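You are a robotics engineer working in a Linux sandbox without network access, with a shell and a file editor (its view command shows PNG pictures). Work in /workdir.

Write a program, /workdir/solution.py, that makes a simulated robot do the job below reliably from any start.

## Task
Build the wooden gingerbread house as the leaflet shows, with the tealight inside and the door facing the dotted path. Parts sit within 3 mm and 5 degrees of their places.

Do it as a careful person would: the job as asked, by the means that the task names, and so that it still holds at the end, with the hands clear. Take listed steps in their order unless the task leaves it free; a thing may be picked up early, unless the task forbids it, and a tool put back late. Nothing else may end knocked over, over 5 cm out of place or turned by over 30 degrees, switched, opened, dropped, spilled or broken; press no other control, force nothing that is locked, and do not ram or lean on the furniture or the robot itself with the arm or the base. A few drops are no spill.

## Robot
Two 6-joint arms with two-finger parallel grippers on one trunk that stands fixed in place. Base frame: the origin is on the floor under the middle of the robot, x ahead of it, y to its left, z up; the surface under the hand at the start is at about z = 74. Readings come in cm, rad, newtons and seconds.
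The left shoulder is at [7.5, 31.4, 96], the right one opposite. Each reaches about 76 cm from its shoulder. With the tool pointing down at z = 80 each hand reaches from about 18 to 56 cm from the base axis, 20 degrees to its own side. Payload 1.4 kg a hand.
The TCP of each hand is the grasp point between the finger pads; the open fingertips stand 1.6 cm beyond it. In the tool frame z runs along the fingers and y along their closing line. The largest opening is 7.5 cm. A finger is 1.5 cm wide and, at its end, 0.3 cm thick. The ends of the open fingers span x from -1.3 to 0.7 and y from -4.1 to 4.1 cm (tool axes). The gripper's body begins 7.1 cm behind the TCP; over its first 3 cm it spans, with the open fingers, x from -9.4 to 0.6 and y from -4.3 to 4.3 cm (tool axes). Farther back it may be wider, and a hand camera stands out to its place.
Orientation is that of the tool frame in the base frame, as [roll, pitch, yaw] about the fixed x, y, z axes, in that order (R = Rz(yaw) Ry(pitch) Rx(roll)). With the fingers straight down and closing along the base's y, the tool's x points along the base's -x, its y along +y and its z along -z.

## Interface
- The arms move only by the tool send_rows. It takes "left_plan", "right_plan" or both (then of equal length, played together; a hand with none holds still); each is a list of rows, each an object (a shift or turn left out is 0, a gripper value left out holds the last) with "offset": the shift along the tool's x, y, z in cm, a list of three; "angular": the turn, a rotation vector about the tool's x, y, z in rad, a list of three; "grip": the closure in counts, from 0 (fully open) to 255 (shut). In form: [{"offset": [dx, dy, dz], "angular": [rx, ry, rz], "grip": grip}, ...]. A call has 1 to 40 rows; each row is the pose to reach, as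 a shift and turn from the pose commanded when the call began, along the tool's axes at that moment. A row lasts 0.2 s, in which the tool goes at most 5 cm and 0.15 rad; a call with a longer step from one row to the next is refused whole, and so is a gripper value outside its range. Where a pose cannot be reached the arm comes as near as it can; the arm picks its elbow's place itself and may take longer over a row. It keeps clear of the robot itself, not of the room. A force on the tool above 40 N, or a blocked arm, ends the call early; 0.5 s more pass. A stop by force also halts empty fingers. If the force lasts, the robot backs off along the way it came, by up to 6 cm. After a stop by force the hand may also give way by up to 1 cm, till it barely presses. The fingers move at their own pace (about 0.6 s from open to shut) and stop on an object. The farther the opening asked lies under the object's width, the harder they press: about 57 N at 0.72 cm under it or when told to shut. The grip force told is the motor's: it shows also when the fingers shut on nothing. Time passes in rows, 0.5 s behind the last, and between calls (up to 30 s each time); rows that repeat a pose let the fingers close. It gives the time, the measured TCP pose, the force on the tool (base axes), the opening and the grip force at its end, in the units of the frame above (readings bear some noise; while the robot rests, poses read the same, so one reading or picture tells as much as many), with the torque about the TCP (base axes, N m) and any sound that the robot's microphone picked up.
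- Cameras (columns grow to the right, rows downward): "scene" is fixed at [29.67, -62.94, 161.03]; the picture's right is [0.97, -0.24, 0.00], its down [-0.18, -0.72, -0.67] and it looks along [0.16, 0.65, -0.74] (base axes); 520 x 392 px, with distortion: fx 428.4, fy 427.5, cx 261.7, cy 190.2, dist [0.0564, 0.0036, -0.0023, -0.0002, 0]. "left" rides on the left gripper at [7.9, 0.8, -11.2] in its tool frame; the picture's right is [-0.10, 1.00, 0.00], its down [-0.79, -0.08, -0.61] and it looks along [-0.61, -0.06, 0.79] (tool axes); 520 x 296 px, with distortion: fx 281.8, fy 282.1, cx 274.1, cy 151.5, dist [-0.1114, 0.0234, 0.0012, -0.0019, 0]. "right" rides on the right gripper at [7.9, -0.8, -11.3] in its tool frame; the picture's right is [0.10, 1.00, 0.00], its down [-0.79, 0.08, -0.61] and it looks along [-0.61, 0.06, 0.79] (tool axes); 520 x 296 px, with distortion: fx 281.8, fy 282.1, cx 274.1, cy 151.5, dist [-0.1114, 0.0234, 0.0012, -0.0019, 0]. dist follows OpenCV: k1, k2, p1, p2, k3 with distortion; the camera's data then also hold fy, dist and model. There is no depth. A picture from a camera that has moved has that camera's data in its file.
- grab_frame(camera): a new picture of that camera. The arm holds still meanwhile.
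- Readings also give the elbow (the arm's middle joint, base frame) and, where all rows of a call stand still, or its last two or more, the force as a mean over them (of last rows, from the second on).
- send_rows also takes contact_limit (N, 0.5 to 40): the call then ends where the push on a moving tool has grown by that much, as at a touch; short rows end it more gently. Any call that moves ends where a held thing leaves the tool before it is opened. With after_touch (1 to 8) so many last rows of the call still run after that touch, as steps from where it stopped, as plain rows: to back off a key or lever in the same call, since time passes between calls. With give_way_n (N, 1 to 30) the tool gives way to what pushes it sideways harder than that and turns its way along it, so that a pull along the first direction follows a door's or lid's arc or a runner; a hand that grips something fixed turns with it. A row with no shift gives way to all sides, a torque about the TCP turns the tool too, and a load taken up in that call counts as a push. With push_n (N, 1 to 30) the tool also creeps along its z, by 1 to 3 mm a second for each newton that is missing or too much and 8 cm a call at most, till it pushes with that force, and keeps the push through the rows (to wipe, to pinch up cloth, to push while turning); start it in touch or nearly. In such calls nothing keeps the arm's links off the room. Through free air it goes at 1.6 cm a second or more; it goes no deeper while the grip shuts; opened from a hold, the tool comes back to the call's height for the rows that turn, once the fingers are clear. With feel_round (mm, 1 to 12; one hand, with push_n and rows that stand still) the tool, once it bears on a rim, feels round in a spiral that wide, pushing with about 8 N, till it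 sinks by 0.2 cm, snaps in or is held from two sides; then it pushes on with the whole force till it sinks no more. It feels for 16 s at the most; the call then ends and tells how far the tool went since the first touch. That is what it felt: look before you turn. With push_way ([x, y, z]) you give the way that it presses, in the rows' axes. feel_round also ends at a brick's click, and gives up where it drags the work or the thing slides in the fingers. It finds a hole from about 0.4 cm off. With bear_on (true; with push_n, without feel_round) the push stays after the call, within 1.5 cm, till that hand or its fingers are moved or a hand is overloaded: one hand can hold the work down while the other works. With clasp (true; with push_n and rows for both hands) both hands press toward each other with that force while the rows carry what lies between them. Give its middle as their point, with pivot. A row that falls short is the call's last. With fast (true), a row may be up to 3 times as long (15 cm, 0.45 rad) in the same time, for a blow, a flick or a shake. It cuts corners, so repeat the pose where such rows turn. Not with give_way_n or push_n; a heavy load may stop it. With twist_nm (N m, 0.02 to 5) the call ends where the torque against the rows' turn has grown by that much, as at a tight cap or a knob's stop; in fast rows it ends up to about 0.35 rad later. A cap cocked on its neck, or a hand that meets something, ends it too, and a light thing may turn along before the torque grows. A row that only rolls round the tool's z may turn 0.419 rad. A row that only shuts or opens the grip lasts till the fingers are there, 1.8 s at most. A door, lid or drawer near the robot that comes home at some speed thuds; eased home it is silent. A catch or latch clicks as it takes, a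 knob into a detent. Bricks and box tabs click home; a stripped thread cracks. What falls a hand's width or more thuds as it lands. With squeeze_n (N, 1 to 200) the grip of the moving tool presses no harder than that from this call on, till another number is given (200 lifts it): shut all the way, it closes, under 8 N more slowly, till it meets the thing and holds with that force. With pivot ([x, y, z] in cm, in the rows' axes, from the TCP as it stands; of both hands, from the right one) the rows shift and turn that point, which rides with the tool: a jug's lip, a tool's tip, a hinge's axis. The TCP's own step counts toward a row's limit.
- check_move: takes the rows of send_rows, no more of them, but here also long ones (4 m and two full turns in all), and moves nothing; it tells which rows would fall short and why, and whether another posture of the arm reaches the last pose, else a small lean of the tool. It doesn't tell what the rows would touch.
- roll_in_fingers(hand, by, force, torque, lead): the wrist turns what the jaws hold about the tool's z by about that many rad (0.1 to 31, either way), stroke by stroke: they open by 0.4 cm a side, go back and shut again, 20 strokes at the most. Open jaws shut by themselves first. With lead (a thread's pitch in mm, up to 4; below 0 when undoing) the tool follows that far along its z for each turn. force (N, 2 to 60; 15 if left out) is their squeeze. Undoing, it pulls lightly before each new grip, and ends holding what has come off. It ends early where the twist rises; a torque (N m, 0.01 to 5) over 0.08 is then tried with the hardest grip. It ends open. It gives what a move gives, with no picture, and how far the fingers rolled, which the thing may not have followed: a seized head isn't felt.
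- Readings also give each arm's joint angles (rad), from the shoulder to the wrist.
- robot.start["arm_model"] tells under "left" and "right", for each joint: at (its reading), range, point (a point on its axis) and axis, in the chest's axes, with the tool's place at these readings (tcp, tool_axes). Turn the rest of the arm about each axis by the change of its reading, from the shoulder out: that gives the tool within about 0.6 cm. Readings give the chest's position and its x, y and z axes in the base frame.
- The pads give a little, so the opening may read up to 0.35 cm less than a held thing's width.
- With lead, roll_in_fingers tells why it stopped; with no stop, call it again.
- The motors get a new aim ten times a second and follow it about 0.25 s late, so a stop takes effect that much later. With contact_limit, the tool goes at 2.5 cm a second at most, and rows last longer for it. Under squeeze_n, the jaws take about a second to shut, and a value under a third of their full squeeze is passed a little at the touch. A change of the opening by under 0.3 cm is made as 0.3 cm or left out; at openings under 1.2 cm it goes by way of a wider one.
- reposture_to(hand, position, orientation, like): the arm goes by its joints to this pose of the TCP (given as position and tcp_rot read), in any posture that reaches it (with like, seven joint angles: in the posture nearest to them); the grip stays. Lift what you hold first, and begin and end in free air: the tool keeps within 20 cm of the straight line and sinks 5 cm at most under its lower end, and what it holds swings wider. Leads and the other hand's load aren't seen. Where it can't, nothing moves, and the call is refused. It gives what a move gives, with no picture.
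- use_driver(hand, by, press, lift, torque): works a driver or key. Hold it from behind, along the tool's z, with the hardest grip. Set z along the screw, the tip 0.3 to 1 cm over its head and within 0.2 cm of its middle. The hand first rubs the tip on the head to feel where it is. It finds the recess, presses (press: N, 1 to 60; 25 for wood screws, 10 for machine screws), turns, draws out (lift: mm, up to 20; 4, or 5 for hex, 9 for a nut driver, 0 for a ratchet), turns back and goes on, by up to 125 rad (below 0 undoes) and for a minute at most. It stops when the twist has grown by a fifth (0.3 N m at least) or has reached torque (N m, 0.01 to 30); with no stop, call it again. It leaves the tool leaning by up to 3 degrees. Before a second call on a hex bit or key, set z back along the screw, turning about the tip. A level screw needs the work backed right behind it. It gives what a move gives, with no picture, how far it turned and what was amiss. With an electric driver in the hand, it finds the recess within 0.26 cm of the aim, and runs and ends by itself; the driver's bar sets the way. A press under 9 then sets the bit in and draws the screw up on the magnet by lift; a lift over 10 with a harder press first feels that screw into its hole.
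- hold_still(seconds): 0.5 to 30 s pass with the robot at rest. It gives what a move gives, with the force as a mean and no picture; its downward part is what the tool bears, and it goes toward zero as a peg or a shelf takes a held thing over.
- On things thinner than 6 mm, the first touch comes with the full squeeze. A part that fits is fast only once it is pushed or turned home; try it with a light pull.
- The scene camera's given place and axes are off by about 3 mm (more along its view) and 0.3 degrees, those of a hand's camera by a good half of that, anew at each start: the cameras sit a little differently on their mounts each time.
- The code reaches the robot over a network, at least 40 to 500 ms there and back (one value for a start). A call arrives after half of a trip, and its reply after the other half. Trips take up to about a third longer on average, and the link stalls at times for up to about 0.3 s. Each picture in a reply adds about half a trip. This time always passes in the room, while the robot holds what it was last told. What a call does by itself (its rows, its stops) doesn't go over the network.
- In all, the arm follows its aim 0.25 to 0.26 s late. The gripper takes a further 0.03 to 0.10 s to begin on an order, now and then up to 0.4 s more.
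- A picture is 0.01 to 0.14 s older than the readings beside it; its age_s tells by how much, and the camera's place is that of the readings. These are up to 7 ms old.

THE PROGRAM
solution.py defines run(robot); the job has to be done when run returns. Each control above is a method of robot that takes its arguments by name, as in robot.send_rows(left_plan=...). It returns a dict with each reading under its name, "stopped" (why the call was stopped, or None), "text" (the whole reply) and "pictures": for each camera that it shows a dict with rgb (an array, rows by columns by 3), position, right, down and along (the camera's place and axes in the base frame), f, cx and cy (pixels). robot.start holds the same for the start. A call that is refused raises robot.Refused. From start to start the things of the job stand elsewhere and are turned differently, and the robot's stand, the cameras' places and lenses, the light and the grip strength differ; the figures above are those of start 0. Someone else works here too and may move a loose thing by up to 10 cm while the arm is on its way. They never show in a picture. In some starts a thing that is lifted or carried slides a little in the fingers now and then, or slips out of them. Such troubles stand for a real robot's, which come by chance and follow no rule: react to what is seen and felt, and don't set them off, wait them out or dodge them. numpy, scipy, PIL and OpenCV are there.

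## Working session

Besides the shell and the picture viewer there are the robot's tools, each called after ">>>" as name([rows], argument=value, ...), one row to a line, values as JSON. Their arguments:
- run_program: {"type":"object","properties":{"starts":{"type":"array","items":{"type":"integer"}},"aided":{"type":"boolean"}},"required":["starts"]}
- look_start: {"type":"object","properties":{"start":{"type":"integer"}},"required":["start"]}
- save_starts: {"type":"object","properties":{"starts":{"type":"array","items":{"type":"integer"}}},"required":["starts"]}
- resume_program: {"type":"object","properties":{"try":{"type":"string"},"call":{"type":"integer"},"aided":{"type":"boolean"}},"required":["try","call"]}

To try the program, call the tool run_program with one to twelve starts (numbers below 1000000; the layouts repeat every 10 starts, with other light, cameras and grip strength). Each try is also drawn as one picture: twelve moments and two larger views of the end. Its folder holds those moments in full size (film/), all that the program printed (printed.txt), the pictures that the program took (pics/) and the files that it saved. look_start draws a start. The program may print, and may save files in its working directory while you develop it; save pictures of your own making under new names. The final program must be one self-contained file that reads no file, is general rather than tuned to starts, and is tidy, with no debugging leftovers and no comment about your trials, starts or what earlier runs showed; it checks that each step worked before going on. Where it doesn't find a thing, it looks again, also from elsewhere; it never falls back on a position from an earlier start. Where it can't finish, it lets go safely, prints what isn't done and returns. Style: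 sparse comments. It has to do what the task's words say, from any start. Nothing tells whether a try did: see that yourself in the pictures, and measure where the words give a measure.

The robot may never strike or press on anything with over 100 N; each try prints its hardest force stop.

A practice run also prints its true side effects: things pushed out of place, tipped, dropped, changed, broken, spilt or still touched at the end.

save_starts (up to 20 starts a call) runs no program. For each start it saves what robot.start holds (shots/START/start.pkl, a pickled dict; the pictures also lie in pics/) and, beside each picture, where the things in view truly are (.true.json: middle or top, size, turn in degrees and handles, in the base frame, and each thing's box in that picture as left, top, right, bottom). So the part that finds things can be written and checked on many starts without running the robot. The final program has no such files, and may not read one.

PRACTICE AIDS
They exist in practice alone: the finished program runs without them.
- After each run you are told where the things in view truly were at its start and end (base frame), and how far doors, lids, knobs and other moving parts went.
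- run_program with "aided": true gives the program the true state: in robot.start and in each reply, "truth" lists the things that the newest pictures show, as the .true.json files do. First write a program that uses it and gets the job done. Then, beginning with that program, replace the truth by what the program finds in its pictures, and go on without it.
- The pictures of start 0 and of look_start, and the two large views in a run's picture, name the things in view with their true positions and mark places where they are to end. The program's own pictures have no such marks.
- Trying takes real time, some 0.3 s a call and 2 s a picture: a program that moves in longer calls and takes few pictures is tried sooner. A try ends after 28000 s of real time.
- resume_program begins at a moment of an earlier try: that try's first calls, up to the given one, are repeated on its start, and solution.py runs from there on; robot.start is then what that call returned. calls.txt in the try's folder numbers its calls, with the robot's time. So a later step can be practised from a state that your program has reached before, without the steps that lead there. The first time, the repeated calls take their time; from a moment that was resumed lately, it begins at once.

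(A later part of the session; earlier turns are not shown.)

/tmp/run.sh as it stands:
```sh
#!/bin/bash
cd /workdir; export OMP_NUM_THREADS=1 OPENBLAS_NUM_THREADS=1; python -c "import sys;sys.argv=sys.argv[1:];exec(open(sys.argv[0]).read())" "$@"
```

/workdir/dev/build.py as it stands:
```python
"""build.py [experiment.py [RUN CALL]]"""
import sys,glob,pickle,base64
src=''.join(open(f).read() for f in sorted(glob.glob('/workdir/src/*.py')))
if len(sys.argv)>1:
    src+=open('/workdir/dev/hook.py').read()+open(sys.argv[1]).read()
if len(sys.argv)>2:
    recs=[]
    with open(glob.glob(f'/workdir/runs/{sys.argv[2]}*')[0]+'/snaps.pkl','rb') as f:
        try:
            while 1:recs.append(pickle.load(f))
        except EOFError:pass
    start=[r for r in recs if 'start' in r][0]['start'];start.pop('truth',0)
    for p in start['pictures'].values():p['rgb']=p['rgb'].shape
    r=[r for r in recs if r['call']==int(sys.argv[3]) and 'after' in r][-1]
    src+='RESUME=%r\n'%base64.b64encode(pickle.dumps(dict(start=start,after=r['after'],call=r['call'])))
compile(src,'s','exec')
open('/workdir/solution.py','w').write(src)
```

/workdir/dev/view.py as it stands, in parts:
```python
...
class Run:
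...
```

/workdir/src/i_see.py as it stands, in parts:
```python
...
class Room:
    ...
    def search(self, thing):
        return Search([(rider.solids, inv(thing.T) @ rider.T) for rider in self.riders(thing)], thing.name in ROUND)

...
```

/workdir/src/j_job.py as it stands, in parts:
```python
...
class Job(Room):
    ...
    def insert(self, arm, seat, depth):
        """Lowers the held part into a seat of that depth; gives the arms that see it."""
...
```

View /tmp/v.png

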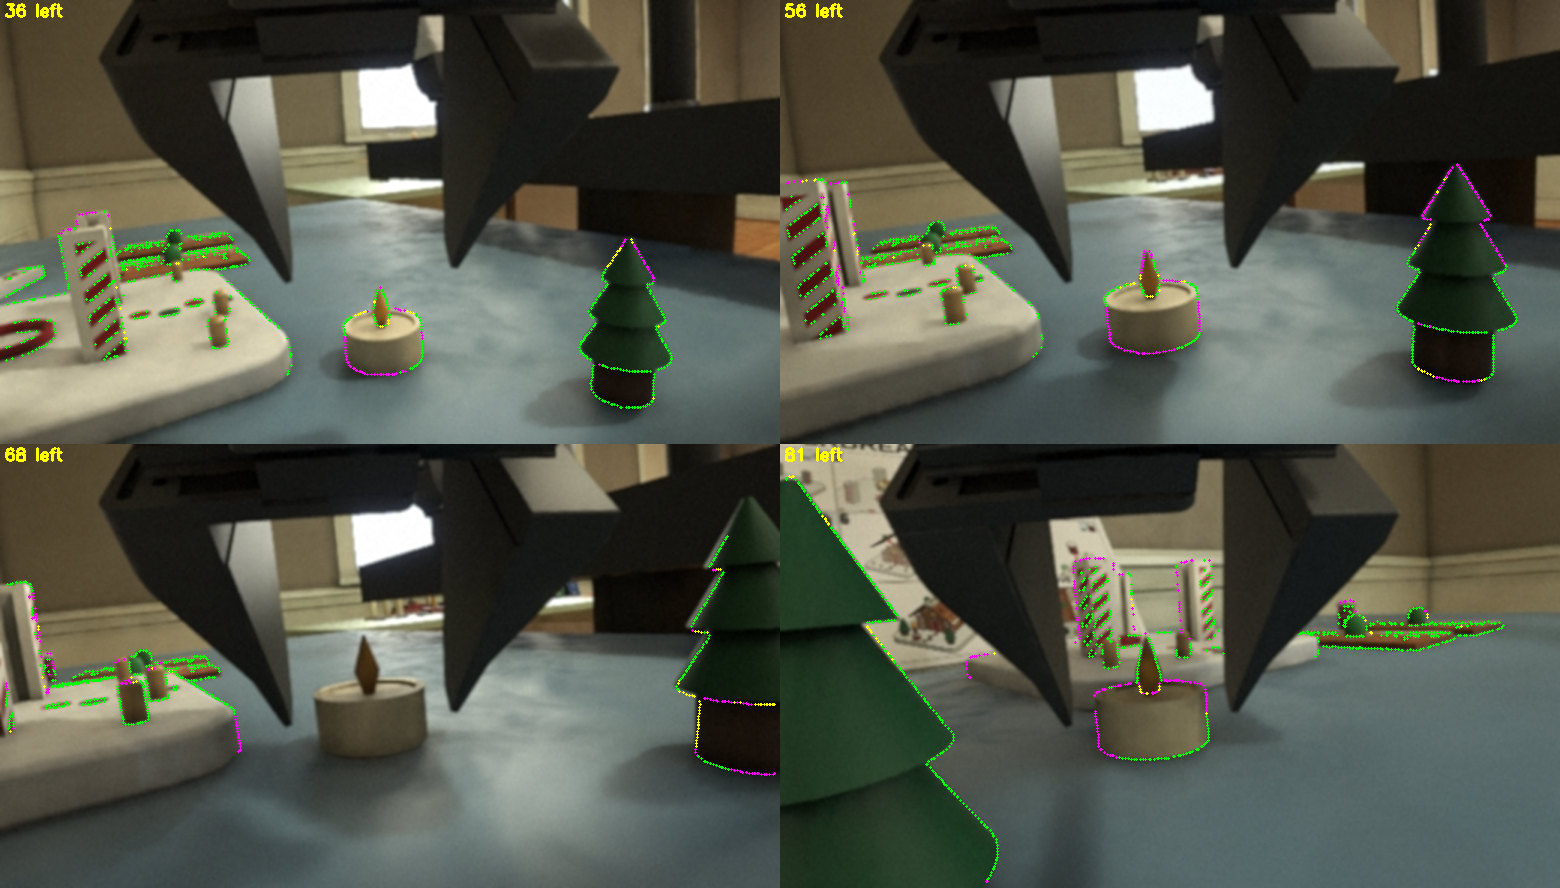

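```bash
cd /workdir && python dev/build.py dev/e0.py
```

```text
(no output)
```

>>> run_program(starts=[131,132,133,134,135,136,137,138,139])

```text
start 131: the program ran to its end; ended at 738 s after 342 calls; force stops 0; side effects: none; picture: runs/019_start131/film.png
truly, at the start (base frame, cm): snowy house base middle [52.3, 2.9, 77.8], turned -96.0 degrees; door gable middle [58.1, 33.5, 81.0], turned -90.0 degrees; window gable middle [58.0, 21.9, 81.0], turned -90.0 degrees; side wall middle [53.3, 33.6, 77.9], turned -90.0 degrees; side wall middle [53.2, 22.0, 77.9], turned -90.0 degrees; roof panel middle [50.8, -14.7, 75.2], turned -93.0 degrees; roof panel middle [42.7, -31.0, 75.2], turned -110.0 degrees; ridge bar middle [63.0, -18.5, 75.2], turned 3.0 degrees; chimney middle [56.5, -30.3, 75.6], turned -103.0 degrees; battery tealight middle [36.0, 15.1, 75.8], turned -97.0 degrees; wooden fir middle [38.9, 21.1, 77.1], turned -107.0 degrees; wooden fir middle [36.9, 30.1, 77.1], turned -119.0 degrees; striped lamp post middle [47.2, 35.9, 77.1], turned -85.0 degrees; slotted wall holder middle [55.6, 27.7, 75.1], turned -90.0 degrees
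truly, at the end (base frame, cm): snowy house base middle [52.3, 2.9, 77.8], turned -96.0 degrees; door gable middle [50.1, 3.2, 81.8], turned -96.0 degrees; window gable middle [60.0, 2.1, 81.8], turned -96.0 degrees; side wall middle [54.6, -1.9, 78.7], turned 173.0 degrees; side wall middle [55.5, 7.1, 78.7], turned -7.0 degrees; roof panel middle [31.1, -9.0, 75.2], turned -118.0 degrees; roof panel middle [54.6, -1.7, 84.2], turned -97.0 degrees; ridge bar middle [63.0, -18.5, 75.2], turned 3.0 degrees; chimney middle [56.5, -30.3, 75.6], turned -103.0 degrees; battery tealight middle [55.0, 2.5, 77.4], turned -87.0 degrees
Stopped: right arm: cannot get there. Not in place: roof panel, ridge bar, chimney, lamp post, fir, fir

start 132: the program ran to its end; ended at 1208 s after 555 calls; force stops 0; side effects: none; picture: runs/019_start132/film.png
truly, at the start (base frame, cm): snowy house base middle [49.2, 2.3, 77.8], turned -100.0 degrees; door gable middle [59.1, 33.8, 81.0], turned -80.0 degrees; window gable middle [61.2, 22.4, 81.0], turned -80.0 degrees; side wall middle [54.4, 33.0, 77.9], turned -80.0 degrees; side wall middle [56.5, 21.6, 77.9], turned -80.0 degrees; roof panel middle [45.3, -15.3, 75.2], turned -91.0 degrees; roof panel middle [45.9, -31.0, 75.2], turned -79.0 degrees; ridge bar middle [59.2, -18.1, 75.2], turned -22.0 degrees; chimney middle [71.6, -30.7, 75.6], turned -102.0 degrees; battery tealight middle [47.0, 17.5, 75.8], turned -90.0 degrees; wooden fir middle [43.5, 23.9, 77.1], turned -68.0 degrees; wooden fir middle [43.1, 30.4, 77.1], turned -84.0 degrees; striped lamp post middle [47.7, 36.3, 77.1], turned -67.0 degrees; slotted wall holder middle [57.8, 27.7, 75.1], turned -80.0 degrees
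truly, at the end (base frame, cm): snowy house base middle [49.3, 2.3, 77.8], turned -100.0 degrees; door gable middle [47.0, 2.7, 81.8], turned -100.0 degrees; side wall middle [51.3, -2.6, 78.7], turned -10.0 degrees; side wall middle [52.8, 6.2, 78.7], turned -10.0 degrees; roof panel middle [52.8, 6.2, 84.2], turned 80.0 degrees; roof panel middle [51.1, -2.4, 84.2], turned -100.0 degrees; ridge bar middle [52.1, 2.0, 87.6], turned 80.0 degrees; chimney middle [52.2, 2.0, 89.1], turned -6.0 degrees; wooden fir middle [43.5, 10.5, 78.7], turned -78.0 degrees; wooden fir middle [41.0, -3.5, 78.7], turned 4.0 degrees; striped lamp post middle [41.7, 6.6, 78.7], turned -16.0 degrees

start 133: the program ran to its end; ended at 1170 s after 597 calls; force stops 0; side effects: none; picture: runs/019_start133/film.png
truly, at the start (base frame, cm): snowy house base middle [50.6, 2.1, 77.8], turned -86.0 degrees; door gable middle [63.8, 31.9, 81.0], turned -93.0 degrees; window gable middle [63.2, 20.3, 81.0], turned -93.0 degrees; side wall middle [59.0, 32.1, 77.9], turned -93.0 degrees; side wall middle [58.4, 20.5, 77.9], turned -93.0 degrees; roof panel middle [47.3, -16.4, 75.2], turned -84.0 degrees; roof panel middle [47.0, -31.9, 75.2], turned -81.0 degrees; ridge bar middle [67.1, -14.1, 75.2], turned 16.0 degrees; chimney middle [57.7, -33.7, 75.6], turned -82.0 degrees; battery tealight middle [35.6, 12.3, 75.8], turned -95.0 degrees; wooden fir middle [37.5, 22.6, 77.1], turned -112.0 degrees; wooden fir middle [36.4, 29.9, 77.1], turned -114.0 degrees; striped lamp post middle [49.9, 39.3, 77.1], turned -108.0 degrees; slotted wall holder middle [61.1, 26.2, 75.1], turned -93.0 degrees
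truly, at the end (base frame, cm): snowy house base middle [50.7, 2.1, 77.8], turned -86.0 degrees; door gable middle [48.4, 2.0, 81.8], turned -86.0 degrees; side wall middle [53.1, 6.8, 78.7], turned -176.0 degrees; side wall middle [53.7, -2.2, 78.7], turned 4.0 degrees; roof panel middle [53.6, -2.0, 84.2], turned -86.0 degrees; roof panel middle [53.2, 6.7, 84.2], turned 94.0 degrees; ridge bar middle [53.3, 2.4, 87.6], turned 94.0 degrees; chimney middle [53.3, 2.4, 89.1], turned -51.0 degrees; wooden fir middle [44.1, -5.5, 78.7], turned 2.0 degrees; wooden fir middle [43.0, 8.6, 78.7], turned -83.0 degrees; striped lamp post middle [42.2, 4.5, 78.7], turned -156.0 degrees

start 134: the program ran to its end; ended at 1187 s after 522 calls; force stops 0; side effects: none; picture: runs/019_start134/film.png
truly, at the start (base frame, cm): snowy house base middle [57.1, 3.1, 77.8], turned -85.0 degrees; door gable middle [59.7, 34.1, 81.0], turned -80.0 degrees; window gable middle [61.8, 22.7, 81.0], turned -80.0 degrees; side wall middle [55.0, 33.3, 77.9], turned -80.0 degrees; side wall middle [57.1, 21.9, 77.9], turned -80.0 degrees; roof panel middle [44.4, -17.3, 75.2], turned -93.0 degrees; roof panel middle [45.6, -31.8, 75.2], turned -70.0 degrees; ridge bar middle [65.2, -17.5, 75.2], turned -15.0 degrees; chimney middle [73.3, -18.6, 75.6], turned -84.0 degrees; battery tealight middle [44.4, 18.9, 75.8], turned -110.0 degrees; wooden fir middle [35.1, 18.6, 77.1], turned -126.0 degrees; wooden fir middle [38.4, 26.6, 77.1], turned -71.0 degrees; striped lamp post middle [48.2, 41.4, 77.1], turned -101.0 degrees; slotted wall holder middle [58.4, 28.0, 75.1], turned -80.0 degrees
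truly, at the end (base frame, cm): snowy house base middle [57.1, 3.1, 77.8], turned -85.0 degrees; door gable middle [54.9, 2.9, 81.8], turned -85.0 degrees; window gable middle [64.8, 3.8, 81.8], turned -85.0 degrees; side wall middle [59.4, 7.8, 78.7], turned 5.0 degrees; roof panel middle [59.4, 7.7, 84.2], turned 95.0 degrees; roof panel middle [60.3, -1.0, 84.2], turned -85.0 degrees; ridge bar middle [60.0, 3.4, 87.6], turned -85.0 degrees; chimney middle [71.8, 7.2, 75.2], turned 161.0 degrees; wooden fir middle [35.1, 18.6, 77.1], turned -126.0 degrees; wooden fir middle [38.4, 26.6, 77.1], turned -71.0 degrees; striped lamp post middle [48.2, 41.4, 77.1], turned -101.0 degrees
Stopped: no hand reaches both the chimney and its place. Not in place: chimney, lamp post, fir, fir

start 135: the program ran to its end; ended at 1242 s after 590 calls; force stops 0; side effects: none; picture: runs/019_start135/film.png
truly, at the start (base frame, cm): snowy house base middle [50.4, 3.5, 77.8], turned -92.0 degrees; door gable middle [63.1, 33.5, 81.0], turned -82.0 degrees; window gable middle [64.7, 22.0, 81.0], turned -82.0 degrees; side wall middle [58.3, 32.8, 77.9], turned -82.0 degrees; side wall middle [59.9, 21.4, 77.9], turned -82.0 degrees; roof panel middle [44.0, -14.6, 75.2], turned -89.0 degrees; roof panel middle [40.3, -27.1, 75.2], turned -87.0 degrees; ridge bar middle [61.5, -17.3, 75.2], turned -38.0 degrees; chimney middle [65.0, -33.6, 75.6], turned -63.0 degrees; battery tealight middle [45.2, 17.7, 75.8], turned -84.0 degrees; wooden fir middle [49.0, 23.5, 77.1], turned -59.0 degrees; wooden fir middle [35.5, 26.6, 77.1], turned -113.0 degrees; striped lamp post middle [47.9, 28.9, 77.1], turned -69.0 degrees
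truly, at the end (base frame, cm): snowy house base middle [50.5, 3.7, 77.8], turned -92.0 degrees; door gable middle [48.2, 3.8, 81.8], turned -92.0 degrees; window gable middle [58.2, 3.5, 81.8], turned -92.0 degrees; side wall middle [53.1, -0.9, 78.7], turned -2.0 degrees; side wall middle [53.4, 8.1, 78.7], turned -2.0 degrees; roof panel middle [53.4, 8.0, 84.2], turned 88.0 degrees; roof panel middle [53.0, -0.7, 84.2], turned -92.0 degrees; ridge bar middle [53.1, 3.6, 87.6], turned -92.0 degrees; chimney middle [53.1, 3.7, 89.1], turned 20.0 degrees; wooden fir middle [43.1, -3.2, 78.7], turned 48.0 degrees; wooden fir middle [43.5, 10.9, 78.7], turned 152.0 degrees; striped lamp post middle [42.3, 6.9, 78.7], turned 1.0 degrees

start 136: the program ran to its end; ended at 1427 s after 616 calls; force stops 0; side effects: none; picture: runs/019_start136/film.png
truly, at the start (base frame, cm): snowy house base middle [54.8, 3.3, 77.8], turned -90.0 degrees; door gable middle [60.4, 34.4, 81.0], turned -85.0 degrees; window gable middle [61.4, 22.9, 81.0], turned -85.0 degrees; side wall middle [55.6, 34.0, 77.9], turned -85.0 degrees; side wall middle [56.6, 22.4, 77.9], turned -85.0 degrees; roof panel middle [45.7, -15.5, 75.2], turned -71.0 degrees; roof panel middle [43.4, -29.5, 75.2], turned -99.0 degrees; ridge bar middle [63.4, -20.0, 75.2], turned 12.0 degrees; chimney middle [73.3, -25.9, 75.6], turned -58.0 degrees; battery tealight middle [38.3, 11.2, 75.8], turned -59.0 degrees; wooden fir middle [40.2, 19.3, 77.1], turned -96.0 degrees; wooden fir middle [40.5, 32.8, 77.1], turned -110.0 degrees; striped lamp post middle [47.3, 29.3, 77.1], turned -117.0 degrees
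truly, at the end (base frame, cm): snowy house base middle [54.8, 3.3, 77.8], turned -90.0 degrees; door gable middle [52.6, 3.3, 81.8], turned -90.0 degrees; window gable middle [62.6, 3.3, 81.8], turned -90.0 degrees; side wall middle [57.6, -1.2, 78.7], turned 0.0 degrees; side wall middle [57.6, 7.8, 78.7], turned -1.0 degrees; roof panel middle [57.8, 7.7, 84.2], turned 90.0 degrees; roof panel middle [57.7, -1.1, 84.2], turned -90.0 degrees; ridge bar middle [57.8, 3.4, 87.6], turned 90.0 degrees; chimney middle [57.8, 3.4, 89.1], turned 12.0 degrees; wooden fir middle [40.5, 32.8, 77.1], turned -110.0 degrees; house leaflet middle [80.4, 3.2, 87.3], turned -89.0 degrees; slotted wall holder middle [58.5, 28.4, 75.1], turned -85.0 degrees
Stopped: right arm: no clear way back. Not in place: chimney, lamp post, fir, fir

start 137: the program ran to its end; ended at 1677 s after 748 calls; force stops 0; side effects: none; picture: runs/019_start137/film.png
truly, at the start (base frame, cm): snowy house base middle [49.0, 0.3, 77.8], turned -91.0 degrees; door gable middle [60.8, 30.7, 81.0], turned -98.0 degrees; window gable middle [59.2, 19.3, 81.0], turned -98.0 degrees; side wall middle [56.0, 31.4, 77.9], turned -98.0 degrees; side wall middle [54.5, 19.9, 77.9], turned -98.0 degrees; roof panel middle [47.8, -17.0, 75.2], turned -95.0 degrees; roof panel middle [44.9, -29.8, 75.2], turned -95.0 degrees; ridge bar middle [63.0, -18.6, 75.2], turned -14.0 degrees; chimney middle [71.7, -29.1, 75.6], turned -73.0 degrees; battery tealight middle [45.5, 14.9, 75.8], turned -112.0 degrees; wooden fir middle [40.4, 22.2, 77.1], turned -53.0 degrees; wooden fir middle [47.6, 25.4, 77.1], turned -65.0 degrees; striped lamp post middle [37.5, 28.2, 77.1], turned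 -89.0 degrees
truly, at the end (base frame, cm): snowy house base middle [49.1, 0.3, 77.8], turned -91.0 degrees; door gable middle [46.8, 0.4, 81.8], turned -91.0 degrees; side wall middle [51.8, -4.2, 78.7], turned 179.0 degrees; side wall middle [51.9, 4.7, 78.7], turned -1.0 degrees; roof panel middle [51.9, 4.7, 84.2], turned 89.0 degrees; roof panel middle [51.6, -4.1, 84.2], turned -91.0 degrees; ridge bar middle [52.0, 0.4, 87.6], turned 89.0 degrees; chimney middle [52.0, 0.4, 89.1], turned 20.0 degrees; wooden fir middle [42.1, 7.6, 78.7], turned -8.0 degrees; wooden fir middle [41.8, -6.6, 78.7], turned 19.0 degrees; striped lamp post middle [40.9, 3.5, 78.7], turned -16.0 degrees

start 138: the program ran to its end; ended at 1557 s after 745 calls; force stops 0; side effects: none; picture: runs/019_start138/film.png
truly, at the start (base frame, cm): snowy house base middle [49.3, 12.8, 77.8], turned -85.0 degrees; door gable middle [60.4, 43.9, 81.0], turned -68.0 degrees; window gable middle [64.8, 33.2, 81.0], turned -68.0 degrees; side wall middle [55.9, 42.1, 77.9], turned -68.0 degrees; side wall middle [60.4, 31.4, 77.9], turned -68.0 degrees; roof panel middle [46.3, -7.2, 75.2], turned -85.0 degrees; roof panel middle [50.1, -22.0, 75.2], turned -72.0 degrees; ridge bar middle [63.3, -6.4, 75.2], turned -13.0 degrees; chimney middle [64.5, -19.8, 75.6], turned -93.0 degrees; battery tealight middle [48.0, 29.2, 75.8], turned -120.0 degrees; wooden fir middle [39.5, 27.4, 77.1], turned -95.0 degrees; wooden fir middle [42.4, 38.7, 77.1], turned -58.0 degrees; striped lamp post middle [47.7, 42.5, 77.1], turned -54.0 degrees; slotted wall holder middle [60.4, 37.6, 75.1], turned -68.0 degrees
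truly, at the end (base frame, cm): snowy house base middle [47.9, 12.9, 77.8], turned -79.0 degrees; door gable middle [45.6, 12.5, 81.8], turned -79.0 degrees; window gable middle [55.5, 14.4, 81.8], turned -79.0 degrees; side wall middle [51.5, 9.1, 78.7], turned 11.0 degrees; side wall middle [49.7, 17.9, 78.7], turned 11.0 degrees; roof panel middle [51.4, 9.2, 84.2], turned -79.0 degrees; roof panel middle [49.6, 17.7, 84.2], turned 101.0 degrees; ridge bar middle [50.4, 13.6, 87.6], turned -79.0 degrees; chimney middle [50.4, 13.6, 89.1], turned -19.0 degrees; wooden fir middle [42.3, 4.6, 78.7], turned 40.0 degrees; wooden fir middle [39.5, 18.6, 78.7], turned -95.0 degrees; striped lamp post middle [39.2, 14.3, 78.7], turned 12.0 degrees

start 139: the program ran to its end; ended at 1296 s after 623 calls; force stops 0; side effects: none; picture: runs/019_start139/film.png
truly, at the start (base frame, cm): snowy house base middle [57.6, 2.3, 77.8], turned -100.0 degrees; door gable middle [61.1, 33.4, 81.0], turned -102.0 degrees; window gable middle [58.7, 22.1, 81.0], turned -102.0 degrees; side wall middle [56.4, 34.4, 77.9], turned -102.0 degrees; side wall middle [54.0, 23.1, 77.9], turned -102.0 degrees; roof panel middle [50.4, -16.6, 75.2], turned -100.0 degrees; roof panel middle [42.3, -30.3, 75.2], turned -89.0 degrees; ridge bar middle [61.8, -18.5, 75.2], turned -10.0 degrees; chimney middle [54.3, -30.1, 75.6], turned -79.0 degrees; battery tealight middle [43.1, 18.4, 75.8], turned -104.0 degrees; wooden fir middle [40.3, 24.7, 77.1], turned -83.0 degrees; wooden fir middle [42.0, 29.9, 77.1], turned -93.0 degrees; striped lamp post middle [46.1, 34.9, 77.1], turned -123.0 degrees; slotted wall holder middle [57.5, 28.2, 75.1], turned -102.0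 degrees
truly, at the end (base frame, cm): snowy house base middle [57.6, 2.3, 77.8], turned -100.0 degrees; door gable middle [55.4, 2.7, 81.8], turned -100.0 degrees; window gable middle [65.3, 0.9, 81.8], turned -100.0 degrees; side wall middle [61.1, 6.2, 78.7], turned 170.0 degrees; roof panel middle [59.5, -2.5, 84.2], turned -100.0 degrees; roof panel middle [61.0, 6.1, 84.2], turned 80.0 degrees; ridge bar middle [60.3, 1.9, 87.6], turned 80.0 degrees; chimney middle [60.3, 1.9, 89.1], turned 7.0 degrees; wooden fir middle [51.8, 10.5, 78.7], turned -58.0 degrees; wooden fir middle [49.4, -3.5, 78.7], turned -135.0 degrees; striped lamp post middle [50.0, 6.6, 78.7], turned -73.0 degrees
```

```bash
cd /workdir; for s in 1 2 3 4 5 6 7 8 9; do echo "== 13$s"; grep -E '!|RELAY|STOP|SOUND|STEP' runs/019_start13$s/log.txt | grep -v -E 'found base|it sank and bears' | awk '{ $1=""; print }' | sed -E 's/ c[0-9]+ STEP (.*)/S\1/' | cut -c1-110 | tr '\n' ';' | sed -E 's/S(-?[0-9]+;)(S[0-9]+;)*S([0-9]+;)/S\3/g'; echo; done
```

```text
== 131
S6; c270 RELAY -inf; c286 STOP send_rows stopped in row 8 (right hand): the held thing left the tool; the commanded pose is now th; c287 !TROUBLE right arm: stopped in row 8 (right hand): the held thing left the tool; the commanded pose is n; c290 !found roof panel [ 39.86 -13.81] -> [ 45.85 -14.32] -97.4; c290 RELAY -inf; c333 STOP send_rows None ['left hand out of reach, approached as far as the arm can']; c334 !TROUBLE left arm: the move fell short; c340 !gone roof panel 0 317; c340 !TROUBLE the roof panel has moved; c341 !TROUBLE right arm: cannot get there; c341 !TROUBLE right arm: cannot get there; c341 !TROUBLE right arm: cannot get there; c341 !TROUBLE right arm: cannot get there;
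== 132
S6; c273 RELAY -inf;S8; c426 !FEEL; c430 !slip [0.53 -0.00 -0.05 -1.8 -8.6 -1.1] 158 -> 232;S11;
== 133
S0; c21 !gone chimney 0 31; c28 !slip [0.00 0.01 -0.24 0.9 7.9 0.4] 90 -> 119; c41 !slip [-0.04 -0.02 0.26 3.3 -6.7 -0.3] 51 -> 80;S1; c50 !found chimney [ 57.65 -34.4 ] -> [ 57.77 -34.41] 32.3; c64 !slip [-0.55 0.08 0.29 2.3 1.6 -0.8] 69 -> 190;S2; c149 !FEEL;S6; c334 RELAY -inf;S10; c554 !FEEL; c558 !slip [0.05 -0.09 -0.00 -2.5 -1.3 0.4] 131 -> 158;S11;
== 134
S6; c283 RELAY -inf;S8; c467 !FEEL; c471 !slip [0.14 -0.21 -0.51 -3.9 -3.1 0.5] 21 -> 37; c473 SOUND {'heard': 'thud'}; c475 !TROUBLE the chimney does not sit right; c516 !TROUBLE the chimney is not in the fingers; c518 RELAY -inf; c518 !TROUBLE no hand reaches both the chimney and its place; c519 RELAY -inf; c519 !TROUBLE no hand reaches both the chimney and its place; c520 RELAY -inf; c520 !TROUBLE no hand reaches both the chimney and its place; c520 RELAY -inf; c520 !TROUBLE no hand reaches both the chimney and its place; c520 RELAY -inf; c520 !TROUBLE no hand reaches both the chimney and its place;
== 135
S2; c118 !slip [1.17 -0.02 1.37 1.9 -17.4 1.5] 33 -> 115; c121 !slip [-1.32 -0.02 -0.84 0.4 18.3 -0.9] 146 -> 383;S5; c290 !FEEL;S6; c299 RELAY -inf;S10; c519 !gone holder 47 223;S11; c549 !found holder [61.6 27.32] -> [61.65 27.41] 97.4;
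== 136
S0; c61 !gone ridge bar 15 65;S1; c63 !found ridge bar [ 63.64 -19.9 ] -> [ 63.55 -19.87] -168.0;S6; c329 RELAY -inf;S8; c503 !FEEL; c509 !slip [0.15 -1.47 0.60 -23.3 -2.0 0.5] 21 -> 85; c515 !slip [0.06 -0.95 0.08 -22.8 -1.0 2.4] 88 -> 207; c527 !FEEL; c549 !FEEL; c566 !FEEL; c576 !TROUBLE the chimney does not go in; c590 !FEEL; c591 STOP send_rows None ['right hand out of reach, approached as far as the arm can']; c609 !FEEL; c614 !TROUBLE right arm: too far; c615 !TROUBLE right arm: no clear way back; c615 !TROUBLE right arm: no clear way back; c615 !TROUBLE right arm: no clear way back; c615 !TROUBLE right arm: no clear way back; c615 !TROUBLE right arm: no clear way back; c616 !TROUBLE right arm: no clear way back; c616 !TROUBLE right arm: no clear way back;
== 137
S0; c27 !gone tealight 32 178; c27 !TROUBLE the tealight has moved; c30 !found tealight [45.59 15.09] -> [45.49 15.03] 2.1; c51 !gone tealight 54 158; c51 !TROUBLE the tealight has moved; c55 !found tealight [45.48 15.22] -> [45.4 15.08] 38.7; c67 !slip [-0.26 0.02 -0.31 1.8 13.4 -0.2] 31 -> 57; c67 !PUT BACK tealight; c77 !TROUBLE this grip does not bring the tealight to its place; c85 !gone tealight 27 167; c85 !TROUBLE the tealight has moved; c88 !found tealight [45.74 15.31] -> [45.6 15.1] 52.2; c104 !slip [0.01 -0.01 -0.15 4.2 1.2 -0.0] 47 -> 62; c129 !FEEL;S6; c388 RELAY -inf;S7; c535 !FEEL; c541 !slip [0.39 -0.16 -0.07 -2.6 -15.2 -2.5] 85 -> 279;S8; c600 !FEEL; c604 !slip [0.25 0.02 -0.07 -0.2 -5.9 -0.2] 199 -> 235;S9; c641 !FEEL;S11;
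== 138
S0; c22 !gone roof panel 16 61;S1; c59 !found roof panel [ 50.32 -22.4 ] -> [ 50.39 -22.35] -72.0;S2; c208 !TROUBLE the side wall does not go in; c265 !slip [0.02 -0.00 0.07 3.5 -0.1 0.1] 290 -> 414;S6; c446 RELAY -inf;S11;
== 139
S6; c312 RELAY -inf; c356 !gone roof panel 80 322; c356 !found roof panel [ 26.82 -19.7 ] -> [ 26.87 -20.64] -0.8;S9; c491 !gone holder 40 275; c491 !gone lamp post 8 260; c491 !TROUBLE the lamp post has moved; c495 !found holder [57.81 28.08] -> [57.7 28.1] -103.0; c497 !found lamp post [46.26 34.84] -> [46.32 34.88] 60.8; c508 !gone holder 45 237;S10; c541 !found holder [57.69 28.06] -> [57.74 27.98] -102.9;S11; c585 !gone holder 27 158; c610 !FEEL; c614 !slip [-0.29 -0.20 0.04 -5.8 8.6 0.2] 90 -> 115;
```

```bash
cd /workdir && cat > dev/sum.sh <<'EOF'
#!/bin/bash
# sum.sh RUN : events of every start of a batch
for d in /workdir/runs/$1_*; do echo -n "== ${d##*start} "; grep -E '!|STOP|SOUND|STEP|END' $d/log.txt | grep -v -E 'c[0-9] +!found base|it sank and bears' | awk '{ $1=""; print }' | sed -E 's/ c[0-9]+ STEP (.*)/S\1/; s/!found (.*) \[.*->.*/found \1/; s/!//; s/TROUBLE /T:/' | cut -c1-70 | uniq -f1 | tr '\n' ';' | sed -E 's/(S-?[0-9]+;)+(S[0-9]+;)/\2/g'; echo; done
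EOF
chmod +x dev/sum.sh
cat > dev/lg.sh <<'EOF'
#!/bin/bash
# lg.sh RUN_START FROM TO : log lines by call, short
awk -v a=$2 -v b=$3 '{c=substr($2,2)+0; if(c>=a&&c<=b){$1="";print}}' /workdir/runs/$1*/log.txt | sed -E 's/ LOST.*//; s/\b0\././g; s/-0\./-./g' | cut -c1-${4:-230}
EOF
chmod +x dev/lg.sh; dev/lg.sh 019_start134 440 476
```

```text
 c440 look r ch:223/238 | r[.03 .10 .00 -.1 .0 -.0]
 c440 align [.01 .30 -.03 .2 -.0 1.3]
 c442 look r ch:212/219 | r[-.03 .00 -.03 -.0 -.1 .0]
 c442 align [-.03 -.04 -.06 .9 -.1 -.5] ok
 c443 slide [-.03 -.04 -3.56 .9 -.1 -.5] -> [-.09 .04 .05 -.1 -.0 -.0] F [-8.0, -.8, -.4] w 4.16
 c446 look r ch:226/273 | r[-.01 -.04 -.01 -.0 -.0 .0]
 c446 align [.05 -.12 -.01 -.1 .4 -.4]
 c448 look r ch:234/273 | r[-.01 -.00 -.01 -.0 -.0 .0]
 c448 align [.04 -.01 -.03 -.1 .4 1.0] ok
 c449 jaws right 0 -> 2.4 54.8
 c450 slide [1.14 -.02 .97 .0 .0 .0] -> [.21 -.00 .16 .0 .1 -.0] F [.2, .4, -1.4] w 2.4
 c451 look r ch:211/253 | r[.00 .00 .00 .0 .0 .0] | held[.03 .07 .06 .2 -.9 .0]
 c451 PLACE chimney
 c451 part [23.07 11.78 -12.10 -.1 -.9 -27.0]
 c452 travel right 2 to [59.28 2.97 93.51] qerr [ 4 -2 -8 3 0 -2]
 c452 jaws left 7.5 -> 7.51 .1
 c452 travel left 1 to [61.22 18.56 90.24] qerr [0 0 0 0 0 0]
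 c452 watcher 2 [60.16 31.48 94.72] [ .06 -.95 -.29]
 c454 look r+l ba:291/314 ho:123/123 ro:37/48 ro:322/328 ri:346/409 ch:315/365 si:175/189 | l[.00 .04 -.00 -.0 .0 .0] r[.19 .12 -.03 .1 .2 -.3] | held[.00 -.03 .02 .6 .5 .0]
 c454 part [-.25 -.44 3.24 .9 .3 -.3]
 c455 slide [-.87 .49 -1.15 .3 -.9 .1] -> [.02 -.04 .19 .0 -.1 -.0] F [-4.8, -2.2, -1.5] w 2.4
 c459 look r+l ba:291/307 ho:107/107 ro:72/95 ro:310/313 ri:416/485 ch:298/360 si:190/190 | l[.02 -.01 -.00 -.0 .0 .0] r[.00 -.07 .01 .2 -.0 .0] | held[-.00 .01 .01 .3 .3 .0]
 c459 part [.21 .16 1.80 .2 .3 -.3]
 c459 align [.21 .16 -.00 .2 .3 -.3]
 c464 look r+l ba:305/320 ho:119/119 ro:74/100 ro:299/303 ri:412/485 ch:302/359 si:187/192 | l[.01 -.01 -.01 -.0 .0 .0] r[.03 -.04 .01 .1 -.0 -.0] | held[-.00 .01 -.00 .1 -.0 .0]
 c464 part [.04 .02 1.83 .2 .4 .7]
 c464 align [.04 .02 .03 .2 .4 .7] ok
 c465 slide [-.79 -.04 -.72 -.7 -.4 -.2] -> [-.39 -.19 -.16 -.1 -.6 .0] F [.0, -1.4, -.3] w 2.4
 c467 look r+l ba:314/320 ho:103/103 ro:98/134 ro:300/303 ri:413/466 ch:313/363 si:185/187 | l[-.01 .02 .01 -.1 .0 .0] r[-.04 .08 -.04 -.1 -.0 -.0] | held[.01 -.01 .00 .0 -.0 .0]
 c467 part [-.09 .11 1.24 .5 .4 .2]
 c467 !FEEL
 c471 !slip [.14 -.21 -.51 -3.9 -3.1 .5] 21 -> 37
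 c471 look r+l ba:298/313 ho:49/49 ro:134/160 ro:357/370 ri:346/452 ch:37/189 si:184/193 | l[.01 .00 -.01 -.0 .0 .0] r[.08 -.05 .03 .1 .2 -.1] | held[.09 -.27 -.50 -3.7 -3.2 .5]
 c471 part [-1.49 2.72 -1.13 4.5 .9 .8]
 c472 jaws right 4.18 -> 4.19 .1
 c473 SOUND {'heard': 'thud'}
 c473 slide [.00 -.00 3.50 .0 .0 .0] -> [-.33 .09 -.08 -.2 -.6 -.3] F [.7, .0, -.3] w 4.19
 c475 look r+l ba:298/318 ho:92/92 ro:33/54 ro:310/313 ri:368/452 ch:20/228 si:178/185 | l[.02 .01 -.01 .0 .0 -.0] r[.07 -.05 -.02 .1 .1 -.1]
 c475 sits [-1.58 2.76 -1.11 4.8 1.9 .8]
 c475 !TROUBLE the chimney does not sit right
 c475 PICK right chimney [62.79 5.15 86.29] tool z [ .63 .44 -.64]
 c475 jaws right 4.18 -> 4.19 .0
 c476 travel right 1 to [57.48 1.46 93.49] qerr [ 4 -3 10 -11 -4 0]
```

```bash
cd /workdir && python dev/view.py 019_start134 464,467,471 k=3 crop=480 cols=4; dev/lg.sh 019_start136 494 516 | grep -v -E 'look|jaws'; dev/lg.sh 019_start132 420 436 | grep -v -E 'look|jaws'
```

```text
 c497 part [-.05 -.28 1.53 .5 -.5 .4]
 c497 align [-.05 -.28 -.27 .5 -.5 .4]
 c500 part [-.02 -.01 1.79 1.4 -.1 -.4]
 c500 align [-.02 -.01 -.01 1.4 -.1 -.4] ok
 c501 slide [-.79 .08 -.64 .3 -1.4 .1] -> [-.47 .11 -.28 -.3 -.5 .4] F [-7.1, -7.0, -1.0] w 2.41
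 c503 part [.11 .16 1.31 .6 .4 -.1]
 c503 !FEEL
 c509 !slip [.15 -1.47 .60 -23.3 -2.0 .5] 21 -> 85
 c509 part [-.12 .72 .80 -11.2 7.4 -1.1]
 c510 slide [-1.25 -.08 .91 .4 11.0 7.7] -> [-1.30 .09 .23 .2 -1.9 2.1] F [1.5, .0, .4] w 2.41
 c512 part [.03 .72 .84 1.8 1.9 -.9]
 c513 slide [1.26 .02 1.78 -2.0 -23.9 3.7] -> [-.06 .13 -.08 .1 -.2 .2] F [-5.3, -5.4, -2.8] w 2.41
 c515 !slip [.06 -.95 .08 -22.8 -1.0 2.4] 88 -> 207
 c515 part [.31 -1.83 3.41 -45.1 -2.6 1.9]
 c516 slide [-1.27 -.09 -.01 1.7 45.1 -3.1] -> [-.03 .07 .01 -.2 -.0 .3] F [-1.3, -1.5, -1.0] w 2.41
 c423 part [-.00 -.03 1.73 .1 .0 .2]
 c423 align [-.00 -.03 -.07 .1 .0 .2] ok
 c424 slide [-.69 .01 -.70 -.0 -.0 -.3] -> [-.35 -.02 -.27 .2 -.3 .2] F [1.0, .3, 1.2] w 2.4
 c426 part [-.04 .02 1.20 -.0 .3 -.3]
 c426 !FEEL
 c430 !slip [.53 -.00 -.05 -1.8 -8.6 -1.1] 158 -> 232
 c430 part [-.05 .08 .09 3.1 -.3 1.6]
 c432 slide [.00 -.06 3.46 .2 .1 -.0] -> [-.56 -.46 -.26 .8 -.3 -.6] F [5.5, 1.6, 1.7] w 4.19
 c434 sits [-.21 .21 .06 .4 -.1 1.6] ok
 c434 built ro[.10 -.06 .11 .3 -.2 -.1] ri[-.20 .16 .03 .2 .6 -.2] ch[-.21 .21 .06 .4 -.1 1.6]
 c434 STEP 9
 c434 PICK left lamp post [47.57 36.8 74. ] tool z [ .17 -.62 -.77]
 c436 travel left 2 to [46.45 41.88 81.67] qerr [ -2 1 -11 3 6 8]
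```

View /tmp/v.png

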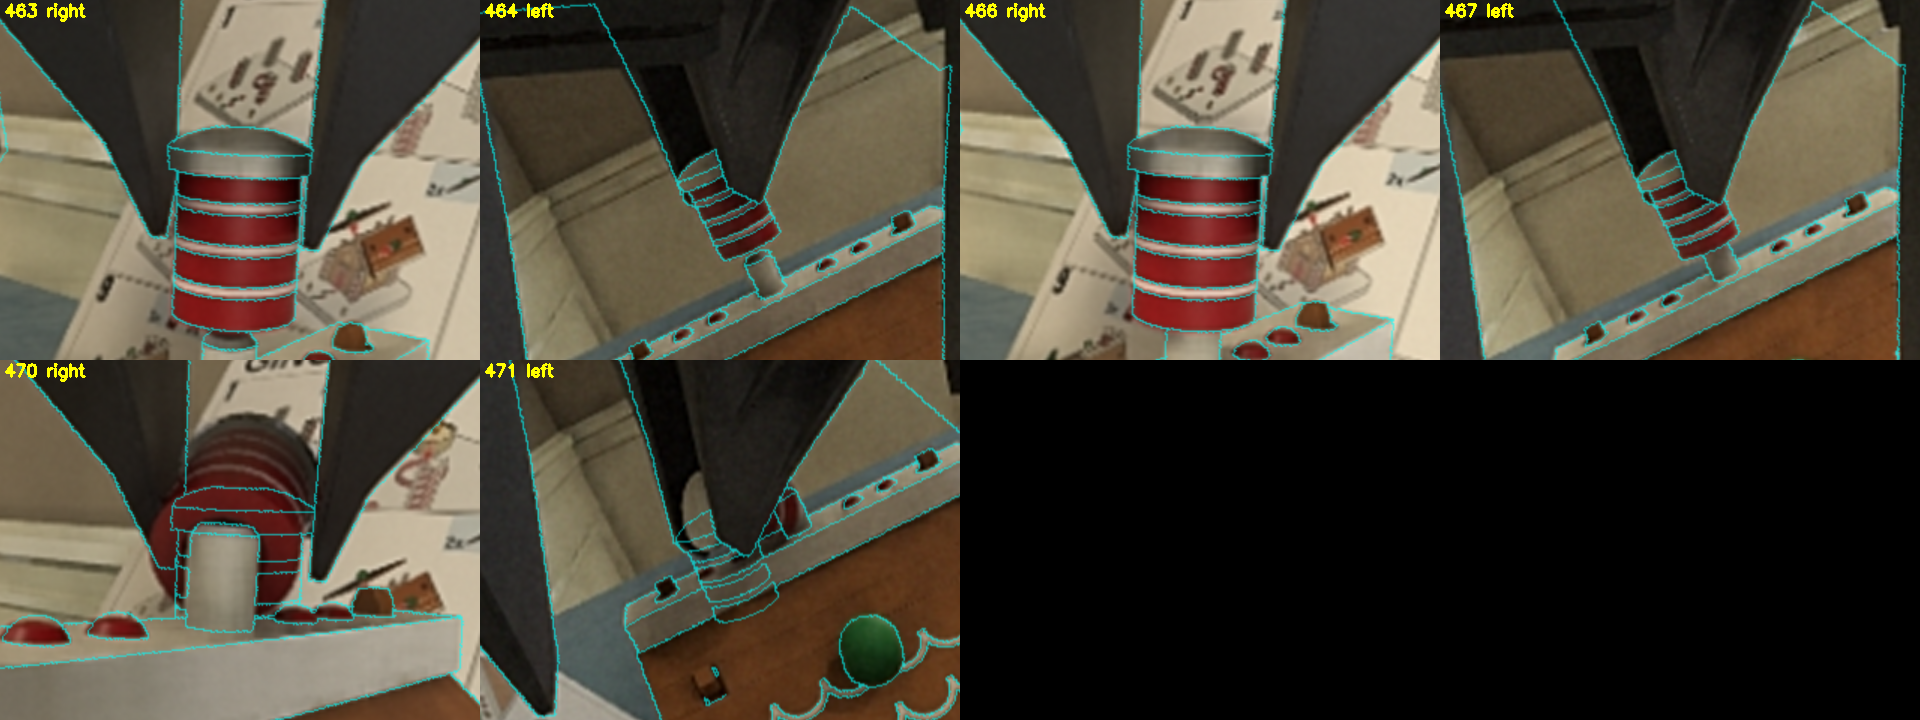

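```bash
cd /workdir && cat > dev/ins.py <<'EOF'
import sys,glob,re
# ins.py RUNS NAME : the course of every insertion
for d in sorted(sum((glob.glob(f'/workdir/runs/{r}*') for r in sys.argv[1].split(',')),[])):
    out=None;last=None
    for l in open(d+'/log.txt'):
        if 'PLACE' in l: out=[] if re.search(sys.argv[2],l) else None;on=False
        if out is None: continue
        v=re.findall(r'\[([^\]]*)\]',l)
        f=lambda s,n=3:' '.join(re.sub(r'^(-?)0\.',r'\1.',x) for x in s.replace(',','').split()[:n])
        if ' align ' in l and 'ok' in l: out.append(l.split()[1]+' A('+f(v[0],int(sys.argv[3]) if sys.argv[3:] else 2)+')');on=True
        elif ' align ' in l: on=False;out.append('a')
        elif on and ' part ' in l: out.append('('+f(v[0],int(sys.argv[3]) if sys.argv[3:] else 3)+')')
        elif on and ' slide ' in l: F=[float(x) for x in v[2].split(',')];out.append('F%.0f'%F[2])
        elif 'FEEL' in l or 'slip' in l: out.append(l.split()[2])
        elif 'jaws' in l and on: on=False
        if 'sits' in l or 'TROUBLE' in l: print(d[-3:],' '.join(out),'SITS '+f(v[0],6) if 'sits' in l else 'TROUBLE');out=None
EOF
python dev/ins.py 018,019 'chimney|fir|lamp' | cut -c1-250
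```

```text
120 a a c1223 A(-.05 .05) F-2 (.01 .03 .63) F-1 (-.02 .05 .04) SITS -.14 .13 .08 .3 .0 .0
120 c1316 A(-.07 .03) F1 (.02 -.01 .70) F0 (-.01 .01 .05) SITS .02 .01 -.01 .7 -.1 -.3
120 a c1438 A(-.00 .06) F3 (-.06 .14 1.30) !FEEL (-.03 .04 .07) SITS -.00 -.00 .04 -.1 -.1 -.7
120 a c1526 A(-.01 -.03) F5 !FEEL SITS -.02 -.02 .04 .1 .1 .1
132 c423 A(-.00 -.03) F1 (-.04 .02 1.20) !FEEL !slip (-.05 .08 .09) SITS -.21 .21 .06 .4 -.1 1.6
132 a c464 A(.05 .04) F0 (-.02 .03 .49) F0 (.03 -.00 -.05) SITS .01 -.00 -.00 .4 .3 .2
132 a a c511 A(-.07 -.03) F-0 (-.02 -.02 .52) F1 (-.02 .04 .04) SITS -.03 .04 .03 -.6 -.6 -.0
132 c543 A(-.01 .04) F-1 (.02 .04 .58) F1 (-.06 .02 .04) SITS -.05 .02 .04 .1 .8 .0
133 c478 A(-.05 .05) F0 (-.02 -.02 .78) F-1 (-.02 -.01 .04) SITS -.09 -.10 .06 .2 -.1 -.4
133 c509 A(-.03 .03) F1 (-.08 -.03 .48) F1 (-.05 -.03 .00) SITS -.03 -.00 .01 .6 .4 -.1
133 a a c551 A(.01 -.05) F2 (.13 -.03 1.27) !FEEL !slip (.10 -.10 .06) SITS .08 -.05 .07 -1.4 -.9 -.8
133 c583 A(-.05 -.08) F-1 (-.01 -.02 .70) F1 (-.02 -.03 .04) SITS -.03 .00 .04 -.1 .4 .0
134 a c464 A(.04 .02) F-0 (-.09 .11 1.24) !FEEL !slip (-1.49 2.72 -1.13) SITS -1.58 2.76 -1.11 4.8 1.9 .8
135 a c458 A(.04 -.03) F-0 (.03 -.01 .72) F2 (-.02 .01 .04) SITS -.03 -.10 .06 .3 -.2 .0
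135 a c499 A(.01 -.03) F0 (.01 .02 .51) F1 (.03 .01 -.07) SITS .02 .01 -.01 .3 .0 -.1
135 a c537 A(.07 .01) F0 (.07 -.04 .49) F2 (.05 -.04 .08) SITS .06 -.06 .11 -1.0 -1.1 -.1
135 a c578 A(-.02 -.04) F0 (-.04 .02 .59) F2 (-.01 -.03 .03) SITS -.01 -.02 .05 -.2 .4 .0
136 a c500 A(-.02 -.01) F-1 (.11 .16 1.31) !FEEL !slip (-.12 .72 .80) F0 (.03 .72 .84) F-3 !slip (.31 -1.83 3.41) F-1 (-.15 -.04 1.87) a c524 A(.00 .02) F2 (.14 .26 1.32) !FEEL (-.18 .10 .27) F0 (-.13 .10 .36) F-2 (.08 .03 1.82) (-.00 .02 1.95) a c54
136 a c587 A(.02 .03) F2 (.18 .23 1.44) !FEEL (-.07 .56 1.43) F-2 (.22 -.11 1.84) (-.04 .01 1.99) a c606 A(-.02 -.00) F2 (-.05 .04 1.30) !FEEL (-.12 .19 .11) TROUBLE
137 c597 A(.06 .03) F-1 (.01 .08 1.24) !FEEL !slip (-.02 .06 .06) SITS -.12 .20 .08 .2 -.6 .2
137 a c638 A(.08 -.06) F4 (.30 -.16 1.38) !FEEL (.60 .42 1.48) F0 (.00 -.00 2.02) (-.09 -.08 1.43) a a c663 A(-.00 .02) F-1 (.03 .01 .65) F1 (-.00 .00 .06) SITS -.02 -.04 -.01 .0 .2 -.1
137 a c702 A(.02 -.08) F0 (.06 .00 .81) F0 (.03 .01 .03) SITS .01 .04 .03 -1.3 -.7 -.1
137 a c736 A(.05 -.04) F-1 (-.02 .03 .37) F2 (-.02 .03 .03) SITS -.04 .03 .04 -.1 .8 .2
138 a c616 A(.03 .00) F-1 (-.03 .03 1.14) F-1 (-.03 .02 .05) SITS -.13 -.08 .05 .5 .1 .0
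138 a c663 A(-.03 -.06) F-1 (-.01 -.06 .54) F3 (-.04 .03 -.04) SITS -.03 -.00 -.02 .2 -.2 -.3
138 a c703 A(-.05 .01) F-0 (.07 .01 .58) F1 (.02 .03 .05) SITS .03 .01 .07 -1.0 -1.0 .0
138 c733 A(-.03 .06) F-1 (-.02 -.01 .54) F3 (-.00 -.02 .04) SITS -.02 -.01 .04 .1 .4 .0
139 c472 A(-.05 .06) F-1 (.01 .04 .99) F2 (-.01 .02 .07) SITS -.09 -.05 .06 .2 -.4 -.1
139 a a c528 A(-.01 -.03) F0 (-.05 -.02 .59) F1 (.02 .02 -.10) SITS .02 .01 -.01 .3 -.1 .1
139 a c567 A(-.00 .02) F0 (-.00 .01 .51) F1 (.02 .07 .12) F0 (.01 .05 .05) SITS .03 .06 .07 -.0 -.6 -.2
139 c607 A(.02 .06) F2 (-.01 .09 1.26) !FEEL !slip (-.06 -.06 .37) F1 (-.02 .01 .08) SITS -.03 .02 .05 .1 .5 -.2
```

```bash
cd /workdir && cat > /tmp/t.py <<'EOF'
import sys;sys.path.insert(0,'/workdir/dev')
from view import *
rows=[]
for k,d in enumerate(sorted(glob.glob('/workdir/runs/01[89]*'))):
    r=Run(d)
    for m in r.recs:
        if m['kind']!='move':continue
        path=np.vstack([m['q0'],m['path']]);st=np.diff(path,axis=0);way=(np.sign(st)*(abs(st).sum(0)>.001))[-1]
        end=path[-1].copy();end[0]+=abs(way[0])*m['slack']+way[0]*.003
        rows.append(dict(run=k,side=m['side'],call=m['call'],free=m['free'],held=m['held'],way=way,dist=path[-1]-path[0],last=st[-1],n=len(st),q=m['q1'],q0=m['q0'],lag=end+m['sag']+way*m['drag']-m['q1'],err=m['q1']-end,drag=m['drag'],sag=m['sag'],end=end))
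pickle.dump(rows,open('/tmp/moves.pkl','wb'))
np.set_printoptions(precision=1,suppress=True,linewidth=200)
print(len(rows))
rob=lambda x:1.48*np.median(abs(np.array(x)))*1e3 if len(x) else np.nan
for j in range(6):
    o={}
    for i,m in enumerate(rows):
        if not m['free']:continue
        small=abs(m['dist']).max()<.15
        if not small: o.setdefault('big',[]).append(m['err'][j]);continue
        if not m['way'][j]: o.setdefault('still',[]).append(m['q'][j]-m['q0'][j]);continue
        size='tiny' if abs(m['dist'][j])<.005 else 'mid' if abs(m['dist'][j])<.02 else 'long'
        o.setdefault(size,[]).append(m['err'][j])
        prev=[p for p in rows[max(0,i-8):i] if p['run']==m['run'] and p['side']==m['side'] and p['free'] and p['way'][j]==m['way'][j] and abs(p['q']-m['q']).max()<.15 and abs(p['dist']).max()<.15]
        if prev: o.setdefault('same:now',[]).append(m['err'][j]);o.setdefault('same:prev',[]).append(m['lag'][j]-prev[-1]['lag'][j])
        else: o.setdefault('fresh',[]).append(m['err'][j])
    print(j,' '.join('%s %.1f/%.1f(%d)'%(k,rob(v),np.sqrt(np.mean(np.square(v)))*1e3,len(v)) for k,v in sorted(o.items())))
EOF
/tmp/run.sh /tmp/t.py
```

```text
2839
0 big 1.9/2.0(592) fresh 1.4/1.5(271) long 1.7/1.6(93) mid 1.7/1.6(172) same:now 1.4/1.5(109) same:prev 1.7/1.6(109) still 0.0/0.9(1253) tiny 1.0/1.3(115)
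1 big 5.8/6.6(592) fresh 4.2/4.3(411) long 3.8/4.1(244) mid 5.2/4.6(267) same:now 3.6/3.4(630) same:prev 2.9/3.6(630) still 0.0/0.8(592) tiny 3.5/3.2(530)
2 big 6.5/6.8(592) fresh 6.3/6.6(245) long 6.4/6.3(241) mid 4.5/5.7(69) same:now 5.6/4.9(86) same:prev 5.8/6.1(86) still 0.0/2.1(1302) tiny 8.2/7.4(21)
3 big 5.6/5.9(592) fresh 6.2/5.8(376) long 6.3/5.9(318) mid 5.7/6.0(330) same:now 5.2/5.6(393) same:prev 5.2/6.1(393) still 0.0/1.6(864) tiny 4.3/4.5(121)
4 big 4.6/5.9(592) fresh 4.0/4.2(436) long 4.0/5.9(45) mid 3.5/3.7(560) same:now 3.3/3.2(457) same:prev 3.1/3.2(457) still 0.0/0.6(740) tiny 3.5/3.5(288)
5 big 3.6/4.0(592) fresh 3.2/3.2(457) long 3.8/3.4(204) mid 3.0/3.1(590) same:now 3.2/3.0(677) same:prev 3.6/3.4(677) still 0.0/0.6(499) tiny 3.2/2.7(340)
```

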